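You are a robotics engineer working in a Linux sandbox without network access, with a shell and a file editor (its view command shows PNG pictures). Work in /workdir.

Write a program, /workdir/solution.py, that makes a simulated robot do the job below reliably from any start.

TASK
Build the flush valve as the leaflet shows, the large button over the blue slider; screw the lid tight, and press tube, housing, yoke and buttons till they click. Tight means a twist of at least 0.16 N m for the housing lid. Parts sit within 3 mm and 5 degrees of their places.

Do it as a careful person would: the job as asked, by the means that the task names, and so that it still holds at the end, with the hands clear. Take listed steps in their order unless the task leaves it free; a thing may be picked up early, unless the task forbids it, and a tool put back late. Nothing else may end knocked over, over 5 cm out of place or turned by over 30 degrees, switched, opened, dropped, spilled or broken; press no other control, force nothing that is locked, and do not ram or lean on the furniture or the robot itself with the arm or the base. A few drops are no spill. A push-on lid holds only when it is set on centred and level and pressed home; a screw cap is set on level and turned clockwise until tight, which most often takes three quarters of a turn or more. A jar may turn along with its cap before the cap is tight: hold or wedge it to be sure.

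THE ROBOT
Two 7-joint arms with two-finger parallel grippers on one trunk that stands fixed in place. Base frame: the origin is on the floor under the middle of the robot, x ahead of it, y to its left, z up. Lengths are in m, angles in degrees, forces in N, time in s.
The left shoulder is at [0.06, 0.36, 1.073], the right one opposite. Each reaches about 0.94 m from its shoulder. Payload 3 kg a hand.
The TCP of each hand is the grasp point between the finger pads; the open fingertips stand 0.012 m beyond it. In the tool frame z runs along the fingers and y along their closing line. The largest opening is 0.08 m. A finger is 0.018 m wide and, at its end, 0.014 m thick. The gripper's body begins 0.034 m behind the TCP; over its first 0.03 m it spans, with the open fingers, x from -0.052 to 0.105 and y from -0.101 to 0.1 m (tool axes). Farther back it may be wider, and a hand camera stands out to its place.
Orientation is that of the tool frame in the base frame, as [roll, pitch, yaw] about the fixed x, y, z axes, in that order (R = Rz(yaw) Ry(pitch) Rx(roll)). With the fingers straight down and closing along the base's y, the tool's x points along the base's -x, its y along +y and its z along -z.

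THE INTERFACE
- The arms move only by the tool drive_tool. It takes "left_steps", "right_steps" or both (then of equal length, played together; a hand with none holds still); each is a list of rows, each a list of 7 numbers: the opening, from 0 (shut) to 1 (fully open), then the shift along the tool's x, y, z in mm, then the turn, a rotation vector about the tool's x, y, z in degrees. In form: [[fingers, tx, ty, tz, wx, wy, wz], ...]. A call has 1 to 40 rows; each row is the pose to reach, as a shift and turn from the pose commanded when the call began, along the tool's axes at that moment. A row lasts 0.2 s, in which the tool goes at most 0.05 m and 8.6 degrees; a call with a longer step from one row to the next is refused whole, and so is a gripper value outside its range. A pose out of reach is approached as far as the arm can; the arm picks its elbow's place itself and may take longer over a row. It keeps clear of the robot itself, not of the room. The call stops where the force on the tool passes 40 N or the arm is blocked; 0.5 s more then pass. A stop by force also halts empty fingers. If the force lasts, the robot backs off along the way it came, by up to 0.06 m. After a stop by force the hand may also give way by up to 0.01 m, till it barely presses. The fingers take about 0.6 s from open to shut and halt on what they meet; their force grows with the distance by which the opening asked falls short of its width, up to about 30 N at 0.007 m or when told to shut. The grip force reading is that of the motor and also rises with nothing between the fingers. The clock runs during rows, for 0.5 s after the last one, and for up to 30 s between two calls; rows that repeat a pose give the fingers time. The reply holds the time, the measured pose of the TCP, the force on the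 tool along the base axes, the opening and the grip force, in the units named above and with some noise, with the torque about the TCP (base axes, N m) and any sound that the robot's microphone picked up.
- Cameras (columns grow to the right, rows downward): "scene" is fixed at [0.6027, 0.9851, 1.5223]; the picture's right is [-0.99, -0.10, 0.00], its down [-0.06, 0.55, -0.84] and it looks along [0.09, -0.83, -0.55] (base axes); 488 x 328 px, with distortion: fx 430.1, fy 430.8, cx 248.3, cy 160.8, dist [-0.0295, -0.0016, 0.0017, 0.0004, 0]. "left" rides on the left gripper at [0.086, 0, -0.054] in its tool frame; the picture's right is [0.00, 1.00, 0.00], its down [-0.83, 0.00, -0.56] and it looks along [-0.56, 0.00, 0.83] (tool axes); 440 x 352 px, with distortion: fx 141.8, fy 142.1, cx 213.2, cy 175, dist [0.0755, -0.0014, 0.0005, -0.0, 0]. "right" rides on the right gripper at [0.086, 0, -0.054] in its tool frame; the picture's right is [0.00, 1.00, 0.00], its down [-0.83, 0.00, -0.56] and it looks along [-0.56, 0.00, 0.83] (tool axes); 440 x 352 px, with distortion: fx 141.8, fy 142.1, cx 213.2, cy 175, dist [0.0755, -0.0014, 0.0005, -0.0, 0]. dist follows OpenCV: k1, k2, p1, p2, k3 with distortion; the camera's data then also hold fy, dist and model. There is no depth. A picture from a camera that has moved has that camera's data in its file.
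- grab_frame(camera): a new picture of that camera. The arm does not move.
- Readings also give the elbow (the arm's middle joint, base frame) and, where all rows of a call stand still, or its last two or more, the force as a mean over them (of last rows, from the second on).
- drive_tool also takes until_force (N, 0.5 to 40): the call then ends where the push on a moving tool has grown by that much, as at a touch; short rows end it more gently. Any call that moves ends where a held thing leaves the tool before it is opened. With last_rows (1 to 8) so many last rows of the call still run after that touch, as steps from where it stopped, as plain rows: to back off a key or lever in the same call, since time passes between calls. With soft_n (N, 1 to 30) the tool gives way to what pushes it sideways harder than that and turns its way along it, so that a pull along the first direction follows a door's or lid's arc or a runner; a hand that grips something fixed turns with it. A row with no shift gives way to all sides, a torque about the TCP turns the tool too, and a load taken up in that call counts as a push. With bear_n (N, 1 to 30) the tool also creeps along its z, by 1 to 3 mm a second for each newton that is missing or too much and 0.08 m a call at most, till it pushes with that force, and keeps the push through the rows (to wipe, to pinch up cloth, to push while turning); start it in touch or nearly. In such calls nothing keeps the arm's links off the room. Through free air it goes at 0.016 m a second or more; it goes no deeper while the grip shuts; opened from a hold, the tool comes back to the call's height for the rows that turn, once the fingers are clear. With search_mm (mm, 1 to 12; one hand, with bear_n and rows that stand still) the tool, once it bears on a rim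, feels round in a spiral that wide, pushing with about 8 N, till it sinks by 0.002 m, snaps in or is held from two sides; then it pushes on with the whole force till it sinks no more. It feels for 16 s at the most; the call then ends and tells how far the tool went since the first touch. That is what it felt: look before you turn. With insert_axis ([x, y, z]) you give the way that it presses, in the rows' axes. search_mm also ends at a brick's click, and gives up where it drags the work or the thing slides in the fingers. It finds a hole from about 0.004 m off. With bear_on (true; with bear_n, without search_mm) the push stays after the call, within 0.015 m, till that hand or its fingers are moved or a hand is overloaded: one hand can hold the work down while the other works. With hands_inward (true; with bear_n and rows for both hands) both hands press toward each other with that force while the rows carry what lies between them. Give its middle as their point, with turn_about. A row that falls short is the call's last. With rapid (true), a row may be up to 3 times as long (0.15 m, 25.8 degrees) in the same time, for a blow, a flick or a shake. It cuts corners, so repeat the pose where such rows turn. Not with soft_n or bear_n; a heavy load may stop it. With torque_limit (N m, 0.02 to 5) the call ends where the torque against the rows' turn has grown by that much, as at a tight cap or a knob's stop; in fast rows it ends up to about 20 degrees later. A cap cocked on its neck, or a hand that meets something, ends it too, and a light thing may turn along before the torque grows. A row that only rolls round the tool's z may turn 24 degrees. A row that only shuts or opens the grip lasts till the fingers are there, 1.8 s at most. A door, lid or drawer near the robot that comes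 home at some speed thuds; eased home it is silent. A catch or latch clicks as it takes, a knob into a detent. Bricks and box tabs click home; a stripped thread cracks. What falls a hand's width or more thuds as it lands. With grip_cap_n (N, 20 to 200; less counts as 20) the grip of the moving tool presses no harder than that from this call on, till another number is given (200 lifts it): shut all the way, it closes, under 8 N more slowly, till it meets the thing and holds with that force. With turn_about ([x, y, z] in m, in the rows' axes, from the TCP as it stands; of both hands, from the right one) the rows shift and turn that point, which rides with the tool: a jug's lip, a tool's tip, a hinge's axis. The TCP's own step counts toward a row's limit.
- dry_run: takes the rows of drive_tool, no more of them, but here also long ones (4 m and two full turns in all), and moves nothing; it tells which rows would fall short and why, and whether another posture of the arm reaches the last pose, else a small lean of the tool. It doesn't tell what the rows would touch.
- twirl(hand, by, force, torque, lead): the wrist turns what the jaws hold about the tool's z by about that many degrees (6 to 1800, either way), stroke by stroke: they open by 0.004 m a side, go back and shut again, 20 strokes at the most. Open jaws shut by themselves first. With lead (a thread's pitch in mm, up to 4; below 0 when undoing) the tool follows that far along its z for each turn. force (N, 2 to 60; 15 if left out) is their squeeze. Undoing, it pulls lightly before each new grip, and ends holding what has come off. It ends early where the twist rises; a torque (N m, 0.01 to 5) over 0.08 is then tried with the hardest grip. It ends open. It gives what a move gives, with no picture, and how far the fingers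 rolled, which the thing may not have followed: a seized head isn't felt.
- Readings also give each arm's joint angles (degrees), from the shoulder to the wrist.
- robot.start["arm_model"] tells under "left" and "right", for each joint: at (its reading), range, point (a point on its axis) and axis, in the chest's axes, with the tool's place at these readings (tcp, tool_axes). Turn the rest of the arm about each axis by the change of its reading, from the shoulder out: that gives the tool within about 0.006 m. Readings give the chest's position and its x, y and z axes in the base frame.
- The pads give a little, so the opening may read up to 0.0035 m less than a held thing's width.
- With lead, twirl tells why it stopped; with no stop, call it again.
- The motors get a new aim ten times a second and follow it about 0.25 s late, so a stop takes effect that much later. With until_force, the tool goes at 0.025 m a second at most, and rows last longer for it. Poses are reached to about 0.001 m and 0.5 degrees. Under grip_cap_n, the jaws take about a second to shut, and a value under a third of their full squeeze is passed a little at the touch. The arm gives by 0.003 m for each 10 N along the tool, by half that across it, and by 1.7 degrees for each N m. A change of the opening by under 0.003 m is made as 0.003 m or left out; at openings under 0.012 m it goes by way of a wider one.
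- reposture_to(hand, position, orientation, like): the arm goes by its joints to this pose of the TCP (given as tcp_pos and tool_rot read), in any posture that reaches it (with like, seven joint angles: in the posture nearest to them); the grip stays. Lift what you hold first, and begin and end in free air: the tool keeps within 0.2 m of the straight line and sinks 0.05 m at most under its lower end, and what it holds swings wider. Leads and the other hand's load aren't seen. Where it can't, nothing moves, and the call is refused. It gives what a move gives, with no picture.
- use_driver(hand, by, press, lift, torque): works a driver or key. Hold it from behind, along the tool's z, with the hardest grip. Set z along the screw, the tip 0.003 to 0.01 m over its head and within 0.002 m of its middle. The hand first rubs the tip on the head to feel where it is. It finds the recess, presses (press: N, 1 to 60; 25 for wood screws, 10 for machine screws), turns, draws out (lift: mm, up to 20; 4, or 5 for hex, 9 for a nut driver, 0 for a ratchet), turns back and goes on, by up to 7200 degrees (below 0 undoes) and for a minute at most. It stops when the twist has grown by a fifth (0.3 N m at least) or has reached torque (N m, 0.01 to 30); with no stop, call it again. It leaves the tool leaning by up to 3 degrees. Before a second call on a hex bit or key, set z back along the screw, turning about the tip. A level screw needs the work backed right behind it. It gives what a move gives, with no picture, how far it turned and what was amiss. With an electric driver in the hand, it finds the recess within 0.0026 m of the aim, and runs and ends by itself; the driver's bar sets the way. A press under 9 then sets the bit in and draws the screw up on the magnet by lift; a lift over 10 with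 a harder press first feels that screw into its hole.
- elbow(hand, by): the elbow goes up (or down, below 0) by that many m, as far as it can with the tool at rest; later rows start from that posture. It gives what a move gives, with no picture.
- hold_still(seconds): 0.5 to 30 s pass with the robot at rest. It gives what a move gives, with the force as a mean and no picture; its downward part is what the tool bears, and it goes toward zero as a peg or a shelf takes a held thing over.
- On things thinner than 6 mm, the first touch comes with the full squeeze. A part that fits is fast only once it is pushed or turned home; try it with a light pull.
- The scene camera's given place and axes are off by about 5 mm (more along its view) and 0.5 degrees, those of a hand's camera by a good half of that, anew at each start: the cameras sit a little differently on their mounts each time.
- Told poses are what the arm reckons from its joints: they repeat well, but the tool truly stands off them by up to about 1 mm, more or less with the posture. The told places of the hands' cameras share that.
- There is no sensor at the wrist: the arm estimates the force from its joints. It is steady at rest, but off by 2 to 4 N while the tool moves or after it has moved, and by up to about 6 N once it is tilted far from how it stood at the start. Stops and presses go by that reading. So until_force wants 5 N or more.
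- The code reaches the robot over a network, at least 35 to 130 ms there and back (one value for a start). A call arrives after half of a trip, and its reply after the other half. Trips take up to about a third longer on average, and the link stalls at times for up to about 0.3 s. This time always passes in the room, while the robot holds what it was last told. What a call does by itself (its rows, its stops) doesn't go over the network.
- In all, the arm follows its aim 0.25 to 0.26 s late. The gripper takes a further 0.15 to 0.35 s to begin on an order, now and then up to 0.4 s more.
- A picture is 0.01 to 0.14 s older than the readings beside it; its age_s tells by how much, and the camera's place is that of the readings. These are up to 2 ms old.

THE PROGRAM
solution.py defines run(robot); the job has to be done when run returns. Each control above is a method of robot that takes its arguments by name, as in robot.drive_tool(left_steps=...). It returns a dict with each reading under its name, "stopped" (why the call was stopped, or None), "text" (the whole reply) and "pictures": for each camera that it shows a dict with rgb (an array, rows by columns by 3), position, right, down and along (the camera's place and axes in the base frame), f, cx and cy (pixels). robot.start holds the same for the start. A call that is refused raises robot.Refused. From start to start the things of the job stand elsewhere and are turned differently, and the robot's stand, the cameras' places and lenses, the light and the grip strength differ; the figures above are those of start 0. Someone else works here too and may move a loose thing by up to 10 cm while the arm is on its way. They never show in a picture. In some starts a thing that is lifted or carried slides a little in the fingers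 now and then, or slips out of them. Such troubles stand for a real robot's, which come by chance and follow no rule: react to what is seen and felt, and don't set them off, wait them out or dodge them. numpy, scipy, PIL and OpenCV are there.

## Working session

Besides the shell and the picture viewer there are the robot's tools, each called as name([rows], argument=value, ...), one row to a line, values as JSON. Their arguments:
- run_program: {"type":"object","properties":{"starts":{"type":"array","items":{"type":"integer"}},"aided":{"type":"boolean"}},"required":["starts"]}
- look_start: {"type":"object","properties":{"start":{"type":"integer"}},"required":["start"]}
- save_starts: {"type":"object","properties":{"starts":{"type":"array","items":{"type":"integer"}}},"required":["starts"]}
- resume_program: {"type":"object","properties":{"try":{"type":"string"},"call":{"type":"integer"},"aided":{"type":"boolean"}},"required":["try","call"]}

Start 0 reads:
clock: 0.0
left_tcp_pos: [0.5382, 0.1319, 1.0631]
left_tool_rot: [-179.9, 0.0, 179.9]
left_wrist_force: [0.0, 0.0, 0.0]
left_wrist_torque: [0.0, 0.0, 0.0]
left_grip_width: 0.0799
left_grip_force: 0.1
left_joint angles: [20.3, -2.6, 5.1, 122.9, 0.4, 59.7, 25.2]
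left_elbow: [0.1211, 0.33, 1.392]
right_tcp_pos: [0.4622, -0.3312, 1.0031]
right_tool_rot: [-179.9, 0.0, -180.0]
right_wrist_force: [0.0, 0.0, 0.0]
right_wrist_torque: [0.0, 0.0, 0.0]
right_grip_width: 0.0799
right_grip_force: 0.0
right_joint angles: [-0.6, -19.8, 4.7, 150.5, 2.0, 49.3, 2.5]
right_elbow: [0.0301, -0.3531, 1.3981]
chest position: [-0.0001, 0.0001, 1.073]
chest axes: [[1.0, -0.0004, 0.0], [0.0004, 1.0, 0.0], [0.0, 0.0, 1.0]]
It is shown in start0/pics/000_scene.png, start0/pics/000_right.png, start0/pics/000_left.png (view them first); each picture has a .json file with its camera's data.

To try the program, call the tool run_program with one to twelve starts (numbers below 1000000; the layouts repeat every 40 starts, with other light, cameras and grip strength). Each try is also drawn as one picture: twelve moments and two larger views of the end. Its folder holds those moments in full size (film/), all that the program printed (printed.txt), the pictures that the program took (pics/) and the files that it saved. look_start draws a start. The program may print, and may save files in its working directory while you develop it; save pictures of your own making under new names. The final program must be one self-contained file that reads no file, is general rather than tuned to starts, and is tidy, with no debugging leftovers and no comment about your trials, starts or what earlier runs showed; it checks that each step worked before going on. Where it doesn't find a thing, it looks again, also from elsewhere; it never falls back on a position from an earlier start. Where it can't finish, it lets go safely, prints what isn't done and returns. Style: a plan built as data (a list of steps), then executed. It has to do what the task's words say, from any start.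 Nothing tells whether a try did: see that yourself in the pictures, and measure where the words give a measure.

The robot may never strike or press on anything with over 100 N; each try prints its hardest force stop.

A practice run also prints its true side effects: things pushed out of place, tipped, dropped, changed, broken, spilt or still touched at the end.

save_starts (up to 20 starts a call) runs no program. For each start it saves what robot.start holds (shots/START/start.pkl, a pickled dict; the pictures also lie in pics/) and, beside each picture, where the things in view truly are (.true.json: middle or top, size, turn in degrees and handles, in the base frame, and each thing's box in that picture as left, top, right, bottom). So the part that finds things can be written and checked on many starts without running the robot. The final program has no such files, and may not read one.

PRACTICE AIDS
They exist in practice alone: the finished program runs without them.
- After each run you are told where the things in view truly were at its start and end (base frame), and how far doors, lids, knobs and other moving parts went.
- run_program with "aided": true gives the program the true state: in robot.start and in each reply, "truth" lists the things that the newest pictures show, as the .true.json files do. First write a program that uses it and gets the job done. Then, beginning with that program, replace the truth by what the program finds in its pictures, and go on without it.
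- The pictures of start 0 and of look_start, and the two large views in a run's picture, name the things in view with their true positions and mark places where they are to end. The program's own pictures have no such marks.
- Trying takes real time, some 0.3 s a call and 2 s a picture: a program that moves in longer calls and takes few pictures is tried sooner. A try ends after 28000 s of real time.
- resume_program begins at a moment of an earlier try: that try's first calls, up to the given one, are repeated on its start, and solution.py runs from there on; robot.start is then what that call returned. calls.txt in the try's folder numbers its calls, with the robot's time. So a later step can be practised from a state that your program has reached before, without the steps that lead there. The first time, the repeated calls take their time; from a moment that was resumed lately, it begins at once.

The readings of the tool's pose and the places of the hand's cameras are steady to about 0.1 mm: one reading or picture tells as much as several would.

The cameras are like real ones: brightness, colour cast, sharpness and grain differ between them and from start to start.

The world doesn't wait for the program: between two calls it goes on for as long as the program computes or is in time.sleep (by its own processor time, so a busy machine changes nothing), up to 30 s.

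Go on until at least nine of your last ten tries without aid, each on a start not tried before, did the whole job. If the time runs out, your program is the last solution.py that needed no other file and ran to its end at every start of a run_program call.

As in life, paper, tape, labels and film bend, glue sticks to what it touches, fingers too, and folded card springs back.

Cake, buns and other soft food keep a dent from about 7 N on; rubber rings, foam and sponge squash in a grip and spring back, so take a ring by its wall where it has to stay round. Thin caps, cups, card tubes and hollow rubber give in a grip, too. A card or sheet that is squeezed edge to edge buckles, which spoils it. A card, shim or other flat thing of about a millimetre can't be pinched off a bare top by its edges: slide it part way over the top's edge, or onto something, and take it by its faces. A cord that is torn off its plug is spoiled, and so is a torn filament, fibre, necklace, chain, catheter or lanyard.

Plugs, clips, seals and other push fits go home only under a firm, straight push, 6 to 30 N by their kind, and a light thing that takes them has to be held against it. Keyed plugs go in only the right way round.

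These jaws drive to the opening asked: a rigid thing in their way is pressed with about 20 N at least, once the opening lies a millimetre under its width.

```bash
cd /workdir; ls -laR . | head -50; cat start0/pics/*.json; nproc; free -g; python3 -V; python3 -c "import cv2,scipy,numpy;print(cv2.__version__,scipy.__version__,numpy.__version__)"; pip list 2>/dev/null
```

```text
.:
total 16
drwxr-xr-x  4 agent agent 4096 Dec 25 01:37 .
drwxr-xr-x 22 root  root  4096 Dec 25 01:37 ..
drwxr-xr-x  2 agent agent 4096 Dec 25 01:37 pics
drwxr-xr-x  3 agent agent 4096 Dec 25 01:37 start0

./pics:
total 8
drwxr-xr-x 2 agent agent 4096 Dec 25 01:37 .
drwxr-xr-x 4 agent agent 4096 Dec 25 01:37 ..

./start0:
total 12
drwxr-xr-x 3 agent agent 4096 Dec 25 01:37 .
drwxr-xr-x 4 agent agent 4096 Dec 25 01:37 ..
drwxr-xr-x 2 agent agent 4096 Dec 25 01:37 pics

./start0/pics:
total 700
drwxr-xr-x 2 agent agent   4096 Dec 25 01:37 .
drwxr-xr-x 3 agent agent   4096 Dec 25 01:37 ..
-rw-r--r-- 1 agent agent    272 Jan  1  1970 000_left.json
-rw-r--r-- 1 agent agent 228296 Jan  1  1970 000_left.png
-rw-r--r-- 1 agent agent    271 Jan  1  1970 000_right.json
-rw-r--r-- 1 agent agent 232114 Jan  1  1970 000_right.png
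-rw-r--r-- 1 agent agent    277 Jan  1  1970 000_scene.json
-rw-r--r-- 1 agent agent 232577 Jan  1  1970 000_scene.png
{"position": [0.4515, 0.1333, 1.1177], "right": [0.0008, 1.0, -0.0015], "down": [0.8272, 0.0002, 0.5618], "along": [0.5618, -0.0018, -0.8272], "f": 141.8, "cx": 213.2, "cy": 175.0, "fy": 142.1, "dist": [0.0755, -0.0014, 0.0005, -0.0, 0], "model": "radial", "age_s": 0.048}{"position": [0.3771, -0.3312, 1.0571], "right": [-0.0007, 1.0, -0.0005], "down": [0.8278, 0.0008, 0.561], "along": [0.561, 0.0001, -0.8278], "f": 141.8, "cx": 213.2, "cy": 175.0, "fy": 142.1, "dist": [0.0755, -0.0014, 0.0005, -0.0, 0], "model": "radial", "age_s": 0.044}{"position": [0.6027, 0.9851, 1.5223], "right": [-0.9945, -0.105, 0.0], "down": [-0.0575, 0.5451, -0.8364], "along": [0.0878, -0.8318, -0.5481], "f": 430.1, "cx": 248.3, "cy": 160.8, "fy": 430.8, "dist": [-0.0295, -0.0016, 0.0017, 0.0004, 0], "model": "radial", "age_s": 0.035}2
               total        used        free      shared  buff/cache   available
Mem:               3           0           3           0           0           3
Swap:              0           0           0
Python 3.13.15
4.12.0 1.16.1 2.3.5
```

View /workdir/start0/pics/000_scene.png

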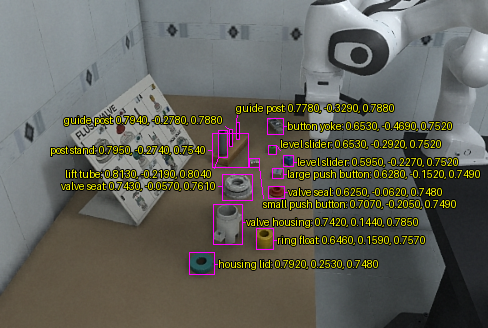

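View /workdir/start0/pics/000_right.png

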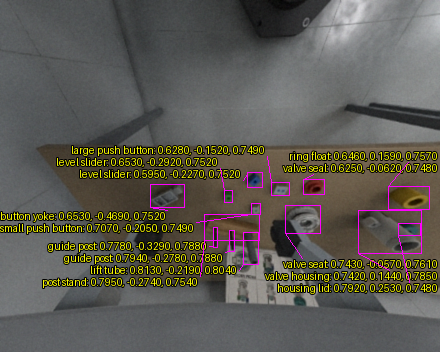

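View /workdir/start0/pics/000_left.png

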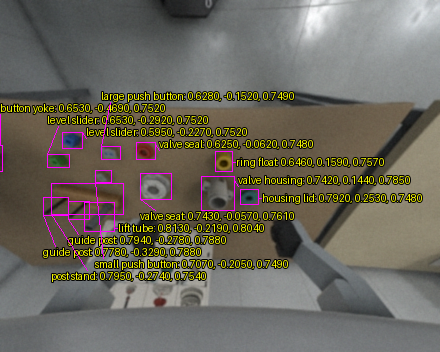

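save_starts(starts=[0,1,2,3,4,5,6,7,8,9,10,11,12,13,14,15,16,17,18,19])

```text
shots/0: start.pkl, pics/000_scene.true.json, pics/000_right.true.json, pics/000_left.true.json
shots/1: start.pkl, pics/000_scene.true.json, pics/000_right.true.json, pics/000_left.true.json
shots/2: start.pkl, pics/000_scene.true.json, pics/000_right.true.json, pics/000_left.true.json
shots/3: start.pkl, pics/000_scene.true.json, pics/000_right.true.json, pics/000_left.true.json
shots/4: start.pkl, pics/000_scene.true.json, pics/000_right.true.json, pics/000_left.true.json
shots/5: start.pkl, pics/000_scene.true.json, pics/000_right.true.json, pics/000_left.true.json
shots/6: start.pkl, pics/000_scene.true.json, pics/000_right.true.json, pics/000_left.true.json
shots/7: start.pkl, pics/000_scene.true.json, pics/000_right.true.json, pics/000_left.true.json
shots/8: start.pkl, pics/000_scene.true.json, pics/000_right.true.json, pics/000_left.true.json
shots/9: start.pkl, pics/000_scene.true.json, pics/000_right.true.json, pics/000_left.true.json
shots/10: start.pkl, pics/000_scene.true.json, pics/000_right.true.json, pics/000_left.true.json
shots/11: start.pkl, pics/000_scene.true.json, pics/000_right.true.json, pics/000_left.true.json
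shots/12: start.pkl, pics/000_scene.true.json, pics/000_right.true.json, pics/000_left.true.json
shots/13: start.pkl, pics/000_scene.true.json, pics/000_right.true.json, pics/000_left.true.json
shots/14: start.pkl, pics/000_scene.true.json, pics/000_right.true.json, pics/000_left.true.json
shots/15: start.pkl, pics/000_scene.true.json, pics/000_right.true.json, pics/000_left.true.json
shots/16: start.pkl, pics/000_scene.true.json, pics/000_right.true.json, pics/000_left.true.json
shots/17: start.pkl, pics/000_scene.true.json, pics/000_right.true.json, pics/000_left.true.json
shots/18: start.pkl, pics/000_scene.true.json, pics/000_right.true.json, pics/000_left.true.json
shots/19: start.pkl, pics/000_scene.true.json, pics/000_right.true.json, pics/000_left.true.json
```

save_starts(starts=[20,21,22,23,24,25,26,27,28,29,30,31,32,33,34,35,36,37,38,39])

```text
shots/20: start.pkl, pics/000_scene.true.json, pics/000_right.true.json, pics/000_left.true.json
shots/21: start.pkl, pics/000_scene.true.json, pics/000_right.true.json, pics/000_left.true.json
shots/22: start.pkl, pics/000_scene.true.json, pics/000_right.true.json, pics/000_left.true.json
shots/23: start.pkl, pics/000_scene.true.json, pics/000_right.true.json, pics/000_left.true.json
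shots/24: start.pkl, pics/000_scene.true.json, pics/000_right.true.json, pics/000_left.true.json
shots/25: start.pkl, pics/000_scene.true.json, pics/000_right.true.json, pics/000_left.true.json
shots/26: start.pkl, pics/000_scene.true.json, pics/000_right.true.json, pics/000_left.true.json
shots/27: start.pkl, pics/000_scene.true.json, pics/000_right.true.json, pics/000_left.true.json
shots/28: start.pkl, pics/000_scene.true.json, pics/000_right.true.json, pics/000_left.true.json
shots/29: start.pkl, pics/000_scene.true.json, pics/000_right.true.json, pics/000_left.true.json
shots/30: start.pkl, pics/000_scene.true.json, pics/000_right.true.json, pics/000_left.true.json
shots/31: start.pkl, pics/000_scene.true.json, pics/000_right.true.json, pics/000_left.true.json
shots/32: start.pkl, pics/000_scene.true.json, pics/000_right.true.json, pics/000_left.true.json
shots/33: start.pkl, pics/000_scene.true.json, pics/000_right.true.json, pics/000_left.true.json
shots/34: start.pkl, pics/000_scene.true.json, pics/000_right.true.json, pics/000_left.true.json
shots/35: start.pkl, pics/000_scene.true.json, pics/000_right.true.json, pics/000_left.true.json
shots/36: start.pkl, pics/000_scene.true.json, pics/000_right.true.json, pics/000_left.true.json
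shots/37: start.pkl, pics/000_scene.true.json, pics/000_right.true.json, pics/000_left.true.json
shots/38: start.pkl, pics/000_scene.true.json, pics/000_right.true.json, pics/000_left.true.json
shots/39: start.pkl, pics/000_scene.true.json, pics/000_right.true.json, pics/000_left.true.json
```

```bash
cd /workdir; ls shots/0 shots/0/pics; cat shots/0/pics/000_scene.true.json; echo; python3 -c "
import pickle
s=pickle.load(open('shots/0/start.pkl','rb'))
for k,v in s.items():
    if k=='pictures':
        for c,p in v.items(): print(c,{a:(b if a!='rgb' else b.shape) for a,b in p.items()})
    else: print(k,repr(v))
"
```

```text
shots/0:
pics
start.pkl

shots/0/pics:
000_left.json
000_left.png
000_left.true.json
000_right.json
000_right.png
000_right.true.json
000_scene.json
000_scene.png
000_scene.true.json
{"time_s": 0.0, "things": [{"name": "valve seat", "centre": [0.743, -0.057, 0.761], "size": [0.088, 0.088, 0.043], "yaw": -54.0, "tilt": 0, "foot_top_z": [0.74, 0.783], "box": [222, 174, 252, 200]}, {"name": "valve seal", "centre": [0.625, -0.062, 0.748], "size": [0.048, 0.048, 0.016], "yaw": -127.0, "tilt": 0, "foot_top_z": [0.74, 0.756], "box": [268, 186, 284, 198]}, {"name": "ring float", "centre": [0.646, 0.159, 0.757], "size": [0.044, 0.044, 0.034], "yaw": -105.0, "tilt": 0, "foot_top_z": [0.74, 0.774], "box": [256, 228, 273, 249]}, {"name": "guide post", "centre": [0.794, -0.278, 0.788], "size": [0.008, 0.008, 0.08], "yaw": -108.0, "tilt": 0, "foot_top_z": [0.748, 0.828], "box": [229, 129, 232, 146]}, {"name": "level slider", "centre": [0.595, -0.227, 0.752], "size": [0.02, 0.026, 0.024], "yaw": -128.0, "tilt": 0, "foot_top_z": [0.74, 0.764], "box": [283, 155, 293, 166]}, {"name": "guide post", "centre": [0.778, -0.329, 0.788], "size": [0.008, 0.008, 0.08], "yaw":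 -108.0, "tilt": 0, "foot_top_z": [0.748, 0.828], "box": [236, 122, 239, 139]}, {"name": "level slider", "centre": [0.653, -0.292, 0.752], "size": [0.02, 0.026, 0.024], "yaw": -91.0, "tilt": 0, "foot_top_z": [0.74, 0.764], "box": [268, 145, 276, 154]}, {"name": "lift tube", "centre": [0.813, -0.219, 0.804], "size": [0.032, 0.032, 0.096], "yaw": -108.0, "tilt": 0, "foot_top_z": [0.756, 0.852], "box": [218, 130, 227, 157]}, {"name": "valve housing", "centre": [0.742, 0.144, 0.785], "size": [0.101, 0.058, 0.09], "yaw": -115.0, "tilt": 0, "foot_top_z": [0.74, 0.83], "box": [213, 204, 242, 244]}, {"name": "housing lid", "centre": [0.792, 0.253, 0.748], "size": [0.058, 0.058, 0.016], "yaw": -102.0, "tilt": 0, "foot_top_z": [0.74, 0.756], "box": [189, 252, 214, 274]}, {"name": "button yoke", "centre": [0.653, -0.469, 0.752], "size": [0.1, 0.036, 0.025], "yaw": -60.0, "tilt": 0, "foot_top_z": [0.74, 0.765], "box": [267, 118, 283, 134]}, {"name": "large push button", "centre": [0.628, -0.152, 0.749], "size": [0.032, 0.029, 0.018], "yaw": -97.0, "tilt": 0, "foot_top_z": [0.74, 0.758], "box": [272, 168, 283, 178]}, {"name": "small push button", "centre": [0.707, -0.205, 0.749], "size": [0.021, 0.029, 0.018], "yaw": -74.0, "tilt": 0, "foot_top_z": [0.74, 0.758], "box": [249, 158, 259, 167]}, {"name": "post stand", "centre": [0.795, -0.274, 0.754], "size": [0.17, 0.06, 0.028], "yaw": -108.0, "tilt": 0, "foot_top_z": [0.74, 0.768], "box": [212, 133, 248, 167]}]}
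stopped None
text 'clock: 0.0\nleft_tcp_pos: [0.5382, 0.1319, 1.0631]\nleft_tool_rot: [-179.9, 0.0, 179.9]\nleft_wrist_force: [0.0, 0.0, 0.0]\nleft_wrist_torque: [0.0, 0.0, 0.0]\nleft_grip_width: 0.0799\nleft_grip_force: 0.1\nleft_joint angles: [20.3, -2.6, 5.1, 122.9, 0.4, 59.7, 25.2]\nleft_elbow: [0.1211, 0.33, 1.392]\nright_tcp_pos: [0.4622, -0.3312, 1.0031]\nright_tool_rot: [-179.9, 0.0, -180.0]\nright_wrist_force: [0.0, 0.0, 0.0]\nright_wrist_torque: [0.0, 0.0, 0.0]\nright_grip_width: 0.0799\nright_grip_force: 0.0\nright_joint angles: [-0.6, -19.8, 4.7, 150.5, 2.0, 49.3, 2.5]\nright_elbow: [0.0301, -0.3531, 1.3981]\nchest position: [-0.0001, 0.0001, 1.073]\nchest axes: [[1.0, -0.0004, 0.0], [0.0004, 1.0, 0.0], [0.0, 0.0, 1.0]]'
clock 0.0
left_tcp_pos [0.5382, 0.1319, 1.0631]
left_tool_rot [-179.9, 0.0, 179.9]
left_wrist_force [0.0, 0.0, 0.0]
left_wrist_torque [0.0, 0.0, 0.0]
left_grip_width 0.0799
left_grip_force 0.1
left_joint angles [20.3, -2.6, 5.1, 122.9, 0.4, 59.7, 25.2]
left_elbow [0.1211, 0.33, 1.392]
right_tcp_pos [0.4622, -0.3312, 1.0031]
right_tool_rot [-179.9, 0.0, -180.0]
right_wrist_force [0.0, 0.0, 0.0]
right_wrist_torque [0.0, 0.0, 0.0]
right_grip_width 0.0799
right_grip_force 0.0
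right_joint angles [-0.6, -19.8, 4.7, 150.5, 2.0, 49.3, 2.5]
right_elbow [0.0301, -0.3531, 1.3981]
chest position [-0.0001, 0.0001, 1.073]
chest axes [[1.0, -0.0004, 0.0], [0.0004, 1.0, 0.0], [0.0, 0.0, 1.0]]
scene {'position': array([0.6027, 0.9851, 1.5223]), 'right': array([-0.9945, -0.105 ,  0.    ]), 'down': array([-0.0575,  0.5451, -0.8364]), 'along': array([ 0.0878, -0.8318, -0.5481]), 'f': 430.1, 'cx': 248.3, 'cy': 160.8, 'fy': 430.8, 'dist': array([-0.0295, -0.0016,  0.0017,  0.0004,  0.    ]), 'model': 'radial', 'age_s': 0.035, 'rgb': (328, 488, 3)}
right {'position': array([ 0.3771, -0.3312,  1.0571]), 'right': array([-7.e-04,  1.e+00, -5.e-04]), 'down': array([8.278e-01, 8.000e-04, 5.610e-01]), 'along': array([ 5.610e-01,  1.000e-04, -8.278e-01]), 'f': 141.8, 'cx': 213.2, 'cy': 175.0, 'fy': 142.1, 'dist': array([ 0.0755, -0.0014,  0.0005, -0.    ,  0.    ]), 'model': 'radial', 'age_s': 0.044, 'rgb': (352, 440, 3)}
left {'position': array([0.4515, 0.1333, 1.1177]), 'right': array([ 8.0e-04,  1.0e+00, -1.5e-03]), 'down': array([8.272e-01, 2.000e-04, 5.618e-01]), 'along': array([ 0.5618, -0.0018, -0.8272]), 'f': 141.8, 'cx': 213.2, 'cy': 175.0, 'fy': 142.1, 'dist': array([ 0.0755, -0.0014,  0.0005, -0.    ,  0.    ]), 'model': 'radial', 'age_s': 0.048, 'rgb': (352, 440, 3)}
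arm_model {'left': {'at': [20.27, -2.6, 5.12, 122.87, 0.37, 59.66, 25.16], 'range': [[-164.0, 164.0], [-99.0, 99.0], [-164.0, 164.0], [6.0, 174.0], [-164.0, 164.0], [-33.0, 179.0], [-209.0, 119.0]], 'point': [[0.06, 0.36, 0.0], [0.06, 0.36, 0.0], [0.0465, 0.365, 0.3157], [0.121, 0.3296, 0.3194], [0.4584, 0.1701, 0.1971], [0.4584, 0.1701, 0.1971], [0.5381, 0.1324, 0.0902]], 'axis': [[0.0, 0.0, -1.0], [0.3465, 0.938, 0.0], [0.0426, -0.0157, -0.999], [0.4287, 0.9034, 0.0041], [-0.7811, 0.3684, 0.5041], [0.4258, 0.9048, -0.0015], [-0.0005, 0.0019, 1.0]], 'slides': [False, False, False, False, False, False, False], 'tcp': [0.5381, 0.1322, -0.0098], 'tool_axes': [[-1.0, 0.0007, -0.0005], [0.0007, 1.0, -0.0019], [0.0005, -0.0019, -1.0]]}, 'right': {'at': [-0.56, -19.85, 4.73, 150.54, 2.05, 49.3, 2.52], 'range': [[-164.0, 164.0], [-99.0, 99.0], [-164.0, 164.0], [6.0, 174.0], [-164.0, 164.0], [-33.0, 179.0], [-209.0, 119.0]], 'point': [[0.06, -0.36, 0.0], [0.06, -0.36, 0.0], [-0.0473, -0.359, 0.2972], [0.0301, -0.3529, 0.3251], [0.3744, -0.3347, 0.137], [0.3744, -0.3347, 0.137], [0.4622, -0.3309, 0.0299]], 'axis': [[0.0, 0.0, 1.0], [0.0097, 1.0, 0.0], [-0.3395, 0.0033, 0.9406], [-0.0679, 0.9973, -0.028], [0.7569, 0.0332, -0.6527], [-0.0446, 0.999, -0.0009], [-0.0007, -0.001, -1.0]], 'slides': [False, False, False, False, False, False, False], 'tcp': [0.4622, -0.331, -0.0701], 'tool_axes': [[-1.0, -0.0007, 0.0007], [-0.0007, 1.0, -0.001], [-0.0007, -0.001, -1.0]]}}
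```

```bash
cd /workdir; mkdir -p tmp; cat > tools.py <<'E'
import numpy as np, cv2, json, pickle, sys
from PIL import Image
def up(path,out,box=None,s=4):
    im=Image.open(path).convert('RGB')
    if box: im=im.crop(box)
    im=im.resize((int(im.width*s),int(im.height*s)),Image.LANCZOS); im.save(out)
def sheet(paths,out,cols=3,s=1,box=None):
    ims=[Image.open(p).convert('RGB') for p in paths]
    if box: ims=[i.crop(box) for i in ims]
    ims=[i.resize((int(i.width*s),int(i.height*s)),Image.LANCZOS) for i in ims]
    w=max(i.width for i in ims);h=max(i.height for i in ims)
    r=(len(ims)+cols-1)//cols
    S=Image.new('RGB',(w*cols,h*r))
    for k,i in enumerate(ims): S.paste(i,((k%cols)*w,(k//cols)*h))
    S.save(out)
E
python3 -c "
from tools import *
up('shots/0/pics/000_scene.png','tmp/a.png',(50,60,330,290),5)
sheet([f'shots/{i}/pics/000_scene.png' for i in range(12)],'tmp/b.png',4)
"
python3 - <<'E'
import json
for i in range(40):
    t=json.load(open(f'/workdir/shots/{i}/pics/000_scene.true.json'))['things']
    print(i,len(t),' | '.join(f"{x['name'].split()[-1] if 'button' not in x['name'] else x['name'].split()[0]} {x['centre'][0]:.2f},{x['centre'][1]:.2f} {x['yaw']:.0f}" for x in t), t[0]['foot_top_z'])
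E
```

```text
0 14 seat 0.74,-0.06 -54 | seal 0.62,-0.06 -127 | float 0.65,0.16 -105 | post 0.79,-0.28 -108 | slider 0.59,-0.23 -128 | post 0.78,-0.33 -108 | slider 0.65,-0.29 -91 | tube 0.81,-0.22 -108 | housing 0.74,0.14 -115 | lid 0.79,0.25 -102 | button 0.65,-0.47 -60 | large 0.63,-0.15 -97 | small 0.71,-0.20 -74 | stand 0.80,-0.27 -108 [0.74, 0.783]
1 14 seat 0.74,-0.08 -62 | seal 0.56,0.00 -96 | float 0.66,0.20 -116 | post 0.86,-0.34 -77 | slider 0.63,-0.19 -86 | post 0.87,-0.39 -77 | slider 0.63,-0.33 -100 | tube 0.85,-0.28 -77 | housing 0.72,0.06 -81 | lid 0.77,0.26 -123 | button 0.74,-0.43 -74 | large 0.69,-0.22 -80 | small 0.81,-0.20 -101 | stand 0.86,-0.33 -77 [0.74, 0.783]
2 14 seat 0.69,-0.07 -89 | seal 0.61,0.05 -57 | float 0.69,0.19 -74 | post 0.79,-0.31 -102 | slider 0.69,-0.17 -70 | post 0.78,-0.36 -102 | slider 0.61,-0.20 -71 | tube 0.80,-0.25 -102 | housing 0.69,0.06 -89 | lid 0.81,0.18 -110 | button 0.60,-0.43 -87 | large 0.77,-0.11 -67 | small 0.64,-0.33 -87 | stand 0.79,-0.30 -102 [0.74, 0.783]
3 14 seat 0.71,-0.08 -68 | seal 0.59,-0.03 -61 | float 0.62,0.17 -81 | post 0.80,-0.25 -78 | slider 0.66,-0.20 -104 | post 0.81,-0.30 -78 | slider 0.66,-0.25 -72 | tube 0.79,-0.19 -78 | housing 0.79,0.06 -96 | lid 0.81,0.21 -74 | button 0.74,-0.40 -122 | large 0.71,-0.20 -90 | small 0.66,-0.30 -99 | stand 0.80,-0.24 -78 [0.74, 0.783]
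4 14 seat 0.73,-0.10 -82 | seal 0.59,0.04 -58 | float 0.64,0.13 -96 | post 0.81,-0.27 -90 | slider 0.59,-0.15 -88 | post 0.81,-0.33 -90 | slider 0.66,-0.35 -93 | tube 0.81,-0.21 -90 | housing 0.73,0.10 -99 | lid 0.67,0.27 -94 | button 0.71,-0.42 -88 | large 0.67,-0.25 -65 | small 0.58,-0.26 -119 | leaflet 1.00,-0.01 -82 [0.74, 0.783]
5 14 seat 0.72,-0.07 -110 | seal 0.58,-0.03 -77 | float 0.59,0.07 -126 | post 0.86,-0.33 -120 | slider 0.65,-0.24 -118 | post 0.83,-0.38 -120 | slider 0.56,-0.23 -100 | tube 0.89,-0.28 -120 | housing 0.70,0.15 -72 | lid 0.69,0.28 -111 | button 0.71,-0.46 -67 | large 0.73,-0.25 -69 | small 0.66,-0.32 -65 | stand 0.86,-0.33 -120 [0.74, 0.783]
6 14 seat 0.66,-0.07 -119 | seal 0.63,0.07 -91 | float 0.59,0.14 -78 | post 0.82,-0.31 -67 | slider 0.56,-0.16 -110 | post 0.84,-0.36 -67 | slider 0.70,-0.18 -101 | tube 0.80,-0.25 -67 | housing 0.70,0.10 -91 | lid 0.60,0.23 -124 | button 0.61,-0.44 -95 | large 0.68,-0.23 -93 | small 0.67,-0.29 -126 | stand 0.82,-0.30 -67 [0.74, 0.783]
7 13 seat 0.69,-0.09 -105 | seal 0.71,0.07 -125 | float 0.68,0.18 -74 | post 0.80,-0.30 -78 | slider 0.56,-0.18 -136 | post 0.81,-0.35 -78 | slider 0.55,-0.27 -84 | tube 0.78,-0.24 -78 | housing 0.80,0.06 -66 | lid 0.78,0.20 -94 | button 0.58,-0.39 -112 | large 0.58,-0.11 -45 | small 0.61,-0.27 -87 [0.74, 0.783]
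8 13 seat 0.68,-0.08 -76 | seal 0.57,0.01 -109 | float 0.62,0.18 -88 | post 0.82,-0.36 -68 | slider 0.72,-0.18 -97 | post 0.84,-0.41 -68 | slider 0.65,-0.31 -80 | tube 0.80,-0.31 -68 | housing 0.71,0.05 -65 | lid 0.82,0.21 -80 | button 0.69,-0.46 -77 | large 0.69,-0.26 -69 | small 0.59,-0.17 -87 [0.74, 0.783]
9 13 seat 0.66,-0.09 -104 | seal 0.64,0.06 -86 | float 0.71,0.17 -122 | post 0.81,-0.31 -64 | slider 0.57,-0.17 -129 | post 0.83,-0.36 -64 | slider 0.61,-0.23 -98 | tube 0.78,-0.25 -64 | housing 0.82,0.03 -74 | lid 0.60,0.23 -82 | button 0.60,-0.45 -64 | large 0.68,-0.21 -57 | small 0.62,-0.34 -96 [0.74, 0.783]
10 14 seat 0.68,-0.06 -127 | seal 0.59,0.05 -81 | float 0.61,0.15 -95 | post 0.79,-0.35 -84 | slider 0.64,-0.20 -139 | post 0.79,-0.40 -84 | slider 0.56,-0.32 -75 | tube 0.78,-0.29 -84 | housing 0.77,0.10 -69 | lid 0.80,0.24 -68 | button 0.70,-0.42 -74 | large 0.79,-0.18 -58 | small 0.61,-0.28 -122 | stand 0.78,-0.34 -84 [0.74, 0.783]
11 15 seat 0.70,-0.04 -90 | seal 0.60,0.06 -126 | float 0.68,0.18 -125 | post 0.79,-0.24 -93 | slider 0.61,-0.14 -117 | post 0.79,-0.29 -93 | slider 0.57,-0.30 -79 | tube 0.80,-0.18 -93 | housing 0.84,0.09 -109 | lid 0.72,0.28 -123 | button 0.65,-0.42 -81 | large 0.68,-0.20 -60 | small 0.63,-0.33 -99 | stand 0.79,-0.23 -93 | leaflet 0.96,-0.20 -90 [0.74, 0.783]
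12 14 seat 0.71,-0.08 -58 | seal 0.59,0.05 -54 | float 0.62,0.17 -89 | post 0.80,-0.37 -81 | slider 0.56,-0.17 -72 | post 0.81,-0.42 -81 | slider 0.56,-0.21 -81 | tube 0.79,-0.31 -81 | housing 0.79,0.12 -118 | lid 0.80,0.27 -55 | button 0.58,-0.42 -77 | large 0.67,-0.26 -87 | small 0.80,-0.19 -95 | stand 0.80,-0.36 -81 [0.74, 0.783]
13 14 seat 0.70,-0.07 -91 | seal 0.71,0.10 -104 | float 0.57,0.01 -122 | post 0.81,-0.37 -123 | slider 0.73,-0.15 -106 | post 0.78,-0.42 -123 | slider 0.73,-0.19 -99 | tube 0.84,-0.32 -123 | housing 0.81,0.00 -82 | lid 0.71,0.22 -125 | button 0.61,-0.47 -131 | large 0.78,-0.12 -90 | small 0.80,-0.24 -67 | stand 0.81,-0.37 -123 [0.74, 0.783]
14 14 seat 0.69,-0.12 -95 | seal 0.59,0.07 -116 | float 0.68,0.20 -84 | post 0.78,-0.28 -98 | slider 0.56,-0.11 -121 | post 0.78,-0.33 -98 | slider 0.59,-0.21 -79 | tube 0.79,-0.22 -98 | housing 0.78,0.10 -62 | lid 0.84,0.24 -93 | button 0.65,-0.46 -101 | large 0.81,-0.12 -101 | small 0.64,-0.34 -126 | stand 0.78,-0.28 -98 [0.74, 0.783]
15 15 seat 0.74,-0.05 -104 | seal 0.63,-0.05 -125 | float 0.63,0.16 -92 | post 0.79,-0.32 -102 | slider 0.66,-0.16 -126 | post 0.78,-0.37 -102 | slider 0.65,-0.31 -67 | tube 0.81,-0.26 -102 | housing 0.73,0.10 -69 | lid 0.69,0.28 -111 | button 0.58,-0.41 -87 | large 0.73,-0.19 -94 | small 0.81,-0.17 -125 | stand 0.79,-0.32 -102 | leaflet 0.96,0.01 -89 [0.74, 0.783]
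16 14 seat 0.72,-0.04 -65 | seal 0.60,-0.01 -82 | float 0.63,0.11 -95 | post 0.81,-0.30 -104 | slider 0.66,-0.17 -118 | post 0.80,-0.35 -104 | slider 0.57,-0.30 -65 | tube 0.82,-0.24 -104 | housing 0.84,0.11 -71 | lid 0.68,0.26 -61 | button 0.65,-0.46 -70 | large 0.72,-0.17 -95 | small 0.71,-0.28 -112 | stand 0.81,-0.29 -104 [0.74, 0.783]
17 14 seat 0.74,-0.04 -67 | seal 0.62,-0.08 -80 | float 0.64,0.12 -76 | post 0.80,-0.29 -80 | slider 0.72,-0.18 -89 | post 0.81,-0.34 -80 | slider 0.64,-0.26 -64 | tube 0.79,-0.23 -80 | housing 0.73,0.10 -83 | lid 0.68,0.23 -105 | button 0.66,-0.46 -86 | large 0.66,-0.17 -48 | small 0.66,-0.34 -92 | stand 0.80,-0.28 -80 [0.74, 0.783]
18 15 seat 0.73,-0.04 -117 | seal 0.60,0.06 -115 | float 0.59,0.15 -65 | post 0.82,-0.30 -80 | slider 0.57,-0.14 -108 | post 0.83,-0.35 -80 | slider 0.60,-0.30 -106 | tube 0.81,-0.24 -80 | housing 0.80,0.18 -94 | lid 0.59,0.28 -105 | button 0.61,-0.44 -67 | large 0.66,-0.17 -95 | small 0.73,-0.22 -69 | stand 0.82,-0.29 -80 | leaflet 1.03,0.04 -99 [0.74, 0.783]
19 14 seat 0.71,-0.06 -121 | seal 0.62,0.06 -53 | float 0.57,0.14 -71 | post 0.81,-0.37 -95 | slider 0.55,-0.18 -113 | post 0.80,-0.42 -95 | slider 0.64,-0.23 -115 | tube 0.81,-0.31 -95 | housing 0.72,0.08 -81 | lid 0.73,0.25 -120 | button 0.72,-0.42 -95 | large 0.60,-0.10 -84 | small 0.78,-0.19 -70 | stand 0.81,-0.37 -95 [0.74, 0.783]
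20 14 seat 0.71,-0.09 -64 | seal 0.62,0.07 -101 | float 0.67,0.17 -109 | post 0.89,-0.31 -121 | slider 0.56,-0.21 -66 | post 0.86,-0.36 -121 | slider 0.57,-0.33 -79 | tube 0.92,-0.26 -121 | housing 0.72,0.07 -103 | lid 0.68,0.24 -94 | button 0.72,-0.43 -97 | large 0.71,-0.20 -85 | small 0.79,-0.29 -119 | leaflet 0.96,0.05 -86 [0.74, 0.783]
21 13 seat 0.69,-0.06 -98 | seal 0.57,0.04 -97 | float 0.61,0.13 -108 | post 0.87,-0.21 -108 | slider 0.71,-0.15 -85 | post 0.86,-0.26 -108 | slider 0.62,-0.18 -65 | tube 0.89,-0.15 -108 | housing 0.75,0.15 -63 | lid 0.71,0.29 -83 | button 0.68,-0.45 -134 | large 0.76,-0.26 -103 | small 0.81,-0.33 -88 [0.74, 0.783]
22 14 seat 0.70,-0.05 -65 | seal 0.71,0.12 -51 | float 0.61,0.16 -125 | post 0.80,-0.36 -73 | slider 0.73,-0.19 -71 | post 0.81,-0.41 -73 | slider 0.63,-0.32 -61 | tube 0.78,-0.30 -73 | housing 0.83,0.09 -71 | lid 0.75,0.24 -71 | button 0.66,-0.43 -120 | large 0.83,-0.21 -70 | small 0.61,-0.26 -111 | stand 0.80,-0.35 -73 [0.74, 0.783]
23 13 seat 0.71,-0.09 -98 | seal 0.67,0.04 -109 | float 0.68,0.14 -65 | post 0.84,-0.31 -79 | slider 0.63,-0.21 -68 | post 0.85,-0.36 -79 | slider 0.64,-0.31 -99 | tube 0.83,-0.25 -79 | housing 0.80,0.09 -90 | lid 0.66,0.28 -57 | button 0.71,-0.41 -66 | large 0.58,-0.11 -94 | small 0.75,-0.30 -120 [0.74, 0.783]
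24 14 seat 0.70,-0.12 -93 | seal 0.64,0.02 -69 | float 0.67,0.15 -62 | post 0.83,-0.26 -79 | slider 0.69,-0.20 -115 | post 0.84,-0.32 -79 | slider 0.64,-0.23 -62 | tube 0.82,-0.20 -79 | housing 0.79,0.05 -68 | lid 0.68,0.23 -111 | button 0.74,-0.46 -92 | large 0.60,-0.18 -69 | small 0.72,-0.26 -122 | stand 0.83,-0.26 -79 [0.74, 0.783]
25 14 seat 0.72,-0.11 -81 | seal 0.58,0.04 -68 | float 0.58,0.16 -94 | post 0.84,-0.24 -89 | slider 0.63,-0.24 -108 | post 0.84,-0.29 -89 | slider 0.59,-0.20 -74 | tube 0.84,-0.18 -89 | housing 0.72,0.12 -100 | lid 0.79,0.23 -97 | button 0.63,-0.44 -103 | large 0.70,-0.22 -66 | small 0.63,-0.33 -121 | stand 0.84,-0.24 -89 [0.74, 0.783]
26 14 seat 0.75,-0.08 -102 | seal 0.58,0.07 -98 | float 0.57,0.17 -84 | post 0.82,-0.27 -83 | slider 0.59,-0.15 -133 | post 0.83,-0.32 -83 | slider 0.65,-0.31 -72 | tube 0.81,-0.21 -83 | housing 0.73,0.08 -64 | lid 0.66,0.28 -104 | button 0.61,-0.40 -60 | large 0.74,-0.18 -106 | small 0.74,-0.34 -116 | stand 0.82,-0.27 -83 [0.74, 0.783]
27 14 seat 0.74,-0.09 -96 | seal 0.60,-0.06 -99 | float 0.66,0.09 -63 | post 0.81,-0.28 -112 | slider 0.62,-0.21 -98 | post 0.79,-0.33 -112 | slider 0.65,-0.32 -97 | tube 0.83,-0.23 -112 | housing 0.76,0.04 -116 | lid 0.78,0.15 -57 | button 0.67,-0.44 -98 | large 0.67,-0.25 -49 | small 0.70,-0.30 -98 | stand 0.81,-0.28 -112 [0.74, 0.783]
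28 14 seat 0.68,-0.12 -79 | seal 0.66,0.03 -102 | float 0.57,0.04 -108 | post 0.80,-0.38 -101 | slider 0.57,-0.23 -117 | post 0.79,-0.43 -101 | slider 0.56,-0.29 -91 | tube 0.81,-0.32 -101 | housing 0.80,-0.01 -59 | lid 0.72,0.19 -113 | button 0.70,-0.40 -83 | large 0.67,-0.26 -97 | small 0.83,-0.21 -71 | stand 0.80,-0.38 -101 [0.74, 0.783]
29 13 seat 0.71,-0.09 -94 | seal 0.63,0.07 -92 | float 0.73,0.18 -57 | post 0.81,-0.27 -59 | slider 0.60,-0.21 -133 | post 0.84,-0.32 -59 | slider 0.71,-0.24 -117 | tube 0.78,-0.22 -59 | housing 0.75,0.06 -114 | lid 0.79,0.28 -79 | button 0.76,-0.47 -120 | large 0.60,-0.11 -89 | small 0.68,-0.32 -128 [0.74, 0.783]
30 14 seat 0.72,-0.04 -83 | seal 0.68,0.09 -76 | float 0.61,0.07 -121 | post 0.81,-0.33 -88 | slider 0.65,-0.21 -69 | post 0.81,-0.39 -88 | slider 0.60,-0.29 -51 | tube 0.81,-0.27 -88 | housing 0.76,0.10 -93 | lid 0.64,0.28 -71 | button 0.68,-0.39 -61 | large 0.65,-0.14 -53 | small 0.66,-0.30 -118 | stand 0.81,-0.33 -88 [0.74, 0.783]
31 14 seat 0.70,-0.04 -81 | seal 0.56,0.08 -92 | float 0.64,0.14 -88 | post 0.80,-0.37 -109 | slider 0.71,-0.15 -76 | post 0.79,-0.42 -109 | slider 0.66,-0.21 -72 | tube 0.82,-0.32 -109 | housing 0.73,0.10 -56 | lid 0.73,0.29 -106 | button 0.69,-0.44 -107 | large 0.77,-0.22 -118 | small 0.61,-0.27 -79 | stand 0.81,-0.37 -109 [0.74, 0.783]
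32 13 seat 0.70,-0.04 -100 | seal 0.68,0.07 -115 | float 0.60,0.01 -112 | post 0.80,-0.24 -97 | slider 0.60,-0.22 -130 | post 0.79,-0.29 -97 | slider 0.75,-0.35 -83 | tube 0.81,-0.18 -97 | housing 0.80,0.11 -42 | lid 0.64,0.28 -80 | button 0.67,-0.44 -72 | large 0.71,-0.13 -113 | small 0.67,-0.31 -113 [0.74, 0.783]
33 14 seat 0.68,-0.11 -118 | seal 0.68,0.01 -81 | float 0.62,0.16 -105 | post 0.82,-0.27 -101 | slider 0.71,-0.25 -73 | post 0.81,-0.33 -101 | slider 0.62,-0.35 -83 | tube 0.83,-0.21 -101 | housing 0.78,0.14 -62 | lid 0.62,0.28 -70 | button 0.73,-0.46 -58 | large 0.80,-0.13 -97 | small 0.59,-0.22 -87 | stand 0.82,-0.27 -101 [0.74, 0.783]
34 13 seat 0.69,-0.04 -109 | seal 0.72,0.10 -74 | float 0.58,0.17 -92 | post 0.84,-0.35 -109 | slider 0.63,-0.23 -133 | post 0.82,-0.40 -109 | slider 0.66,-0.27 -87 | tube 0.86,-0.29 -109 | housing 0.84,0.12 -70 | lid 0.71,0.21 -114 | button 0.63,-0.43 -90 | large 0.74,-0.17 -76 | small 0.71,-0.31 -108 [0.74, 0.783]
35 14 seat 0.69,-0.11 -96 | seal 0.58,-0.03 -112 | float 0.57,0.04 -94 | post 0.87,-0.35 -127 | slider 0.58,-0.10 -109 | post 0.84,-0.40 -127 | slider 0.57,-0.30 -102 | tube 0.91,-0.30 -127 | housing 0.75,0.06 -107 | lid 0.68,0.22 -129 | button 0.72,-0.42 -97 | large 0.76,-0.22 -83 | small 0.65,-0.22 -73 | stand 0.87,-0.35 -127 [0.74, 0.783]
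36 14 seat 0.75,-0.09 -83 | seal 0.60,0.02 -124 | float 0.73,0.18 -94 | post 0.83,-0.28 -120 | slider 0.63,-0.14 -69 | post 0.80,-0.33 -120 | slider 0.59,-0.21 -54 | tube 0.86,-0.23 -120 | housing 0.85,0.07 -97 | lid 0.83,0.27 -123 | button 0.72,-0.45 -128 | large 0.68,-0.20 -95 | small 0.70,-0.25 -112 | stand 0.83,-0.28 -120 [0.74, 0.783]
37 14 seat 0.70,-0.08 -115 | seal 0.67,0.07 -125 | float 0.60,0.18 -99 | post 0.83,-0.35 -106 | slider 0.67,-0.19 -80 | post 0.82,-0.41 -106 | slider 0.55,-0.26 -75 | tube 0.85,-0.29 -106 | housing 0.86,0.02 -64 | lid 0.72,0.21 -102 | button 0.66,-0.46 -101 | large 0.72,-0.23 -84 | small 0.72,-0.30 -63 | stand 0.83,-0.35 -106 [0.74, 0.783]
38 13 seat 0.73,-0.04 -98 | seal 0.61,0.06 -82 | float 0.62,0.17 -86 | post 0.80,-0.39 -100 | slider 0.66,-0.25 -75 | post 0.79,-0.44 -100 | slider 0.71,-0.22 -42 | tube 0.81,-0.33 -100 | housing 0.75,0.13 -93 | lid 0.81,0.26 -52 | button 0.68,-0.42 -108 | large 0.60,-0.17 -113 | small 0.60,-0.22 -69 [0.74, 0.783]
39 14 seat 0.68,-0.11 -91 | seal 0.71,-0.01 -94 | float 0.61,0.11 -87 | post 0.85,-0.37 -65 | slider 0.58,-0.25 -104 | post 0.87,-0.42 -65 | slider 0.70,-0.21 -92 | tube 0.82,-0.32 -65 | housing 0.88,0.09 -81 | lid 0.75,0.19 -102 | button 0.67,-0.40 -130 | large 0.79,-0.12 -67 | small 0.59,-0.32 -123 | stand 0.85,-0.37 -65 [0.74, 0.783]
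```

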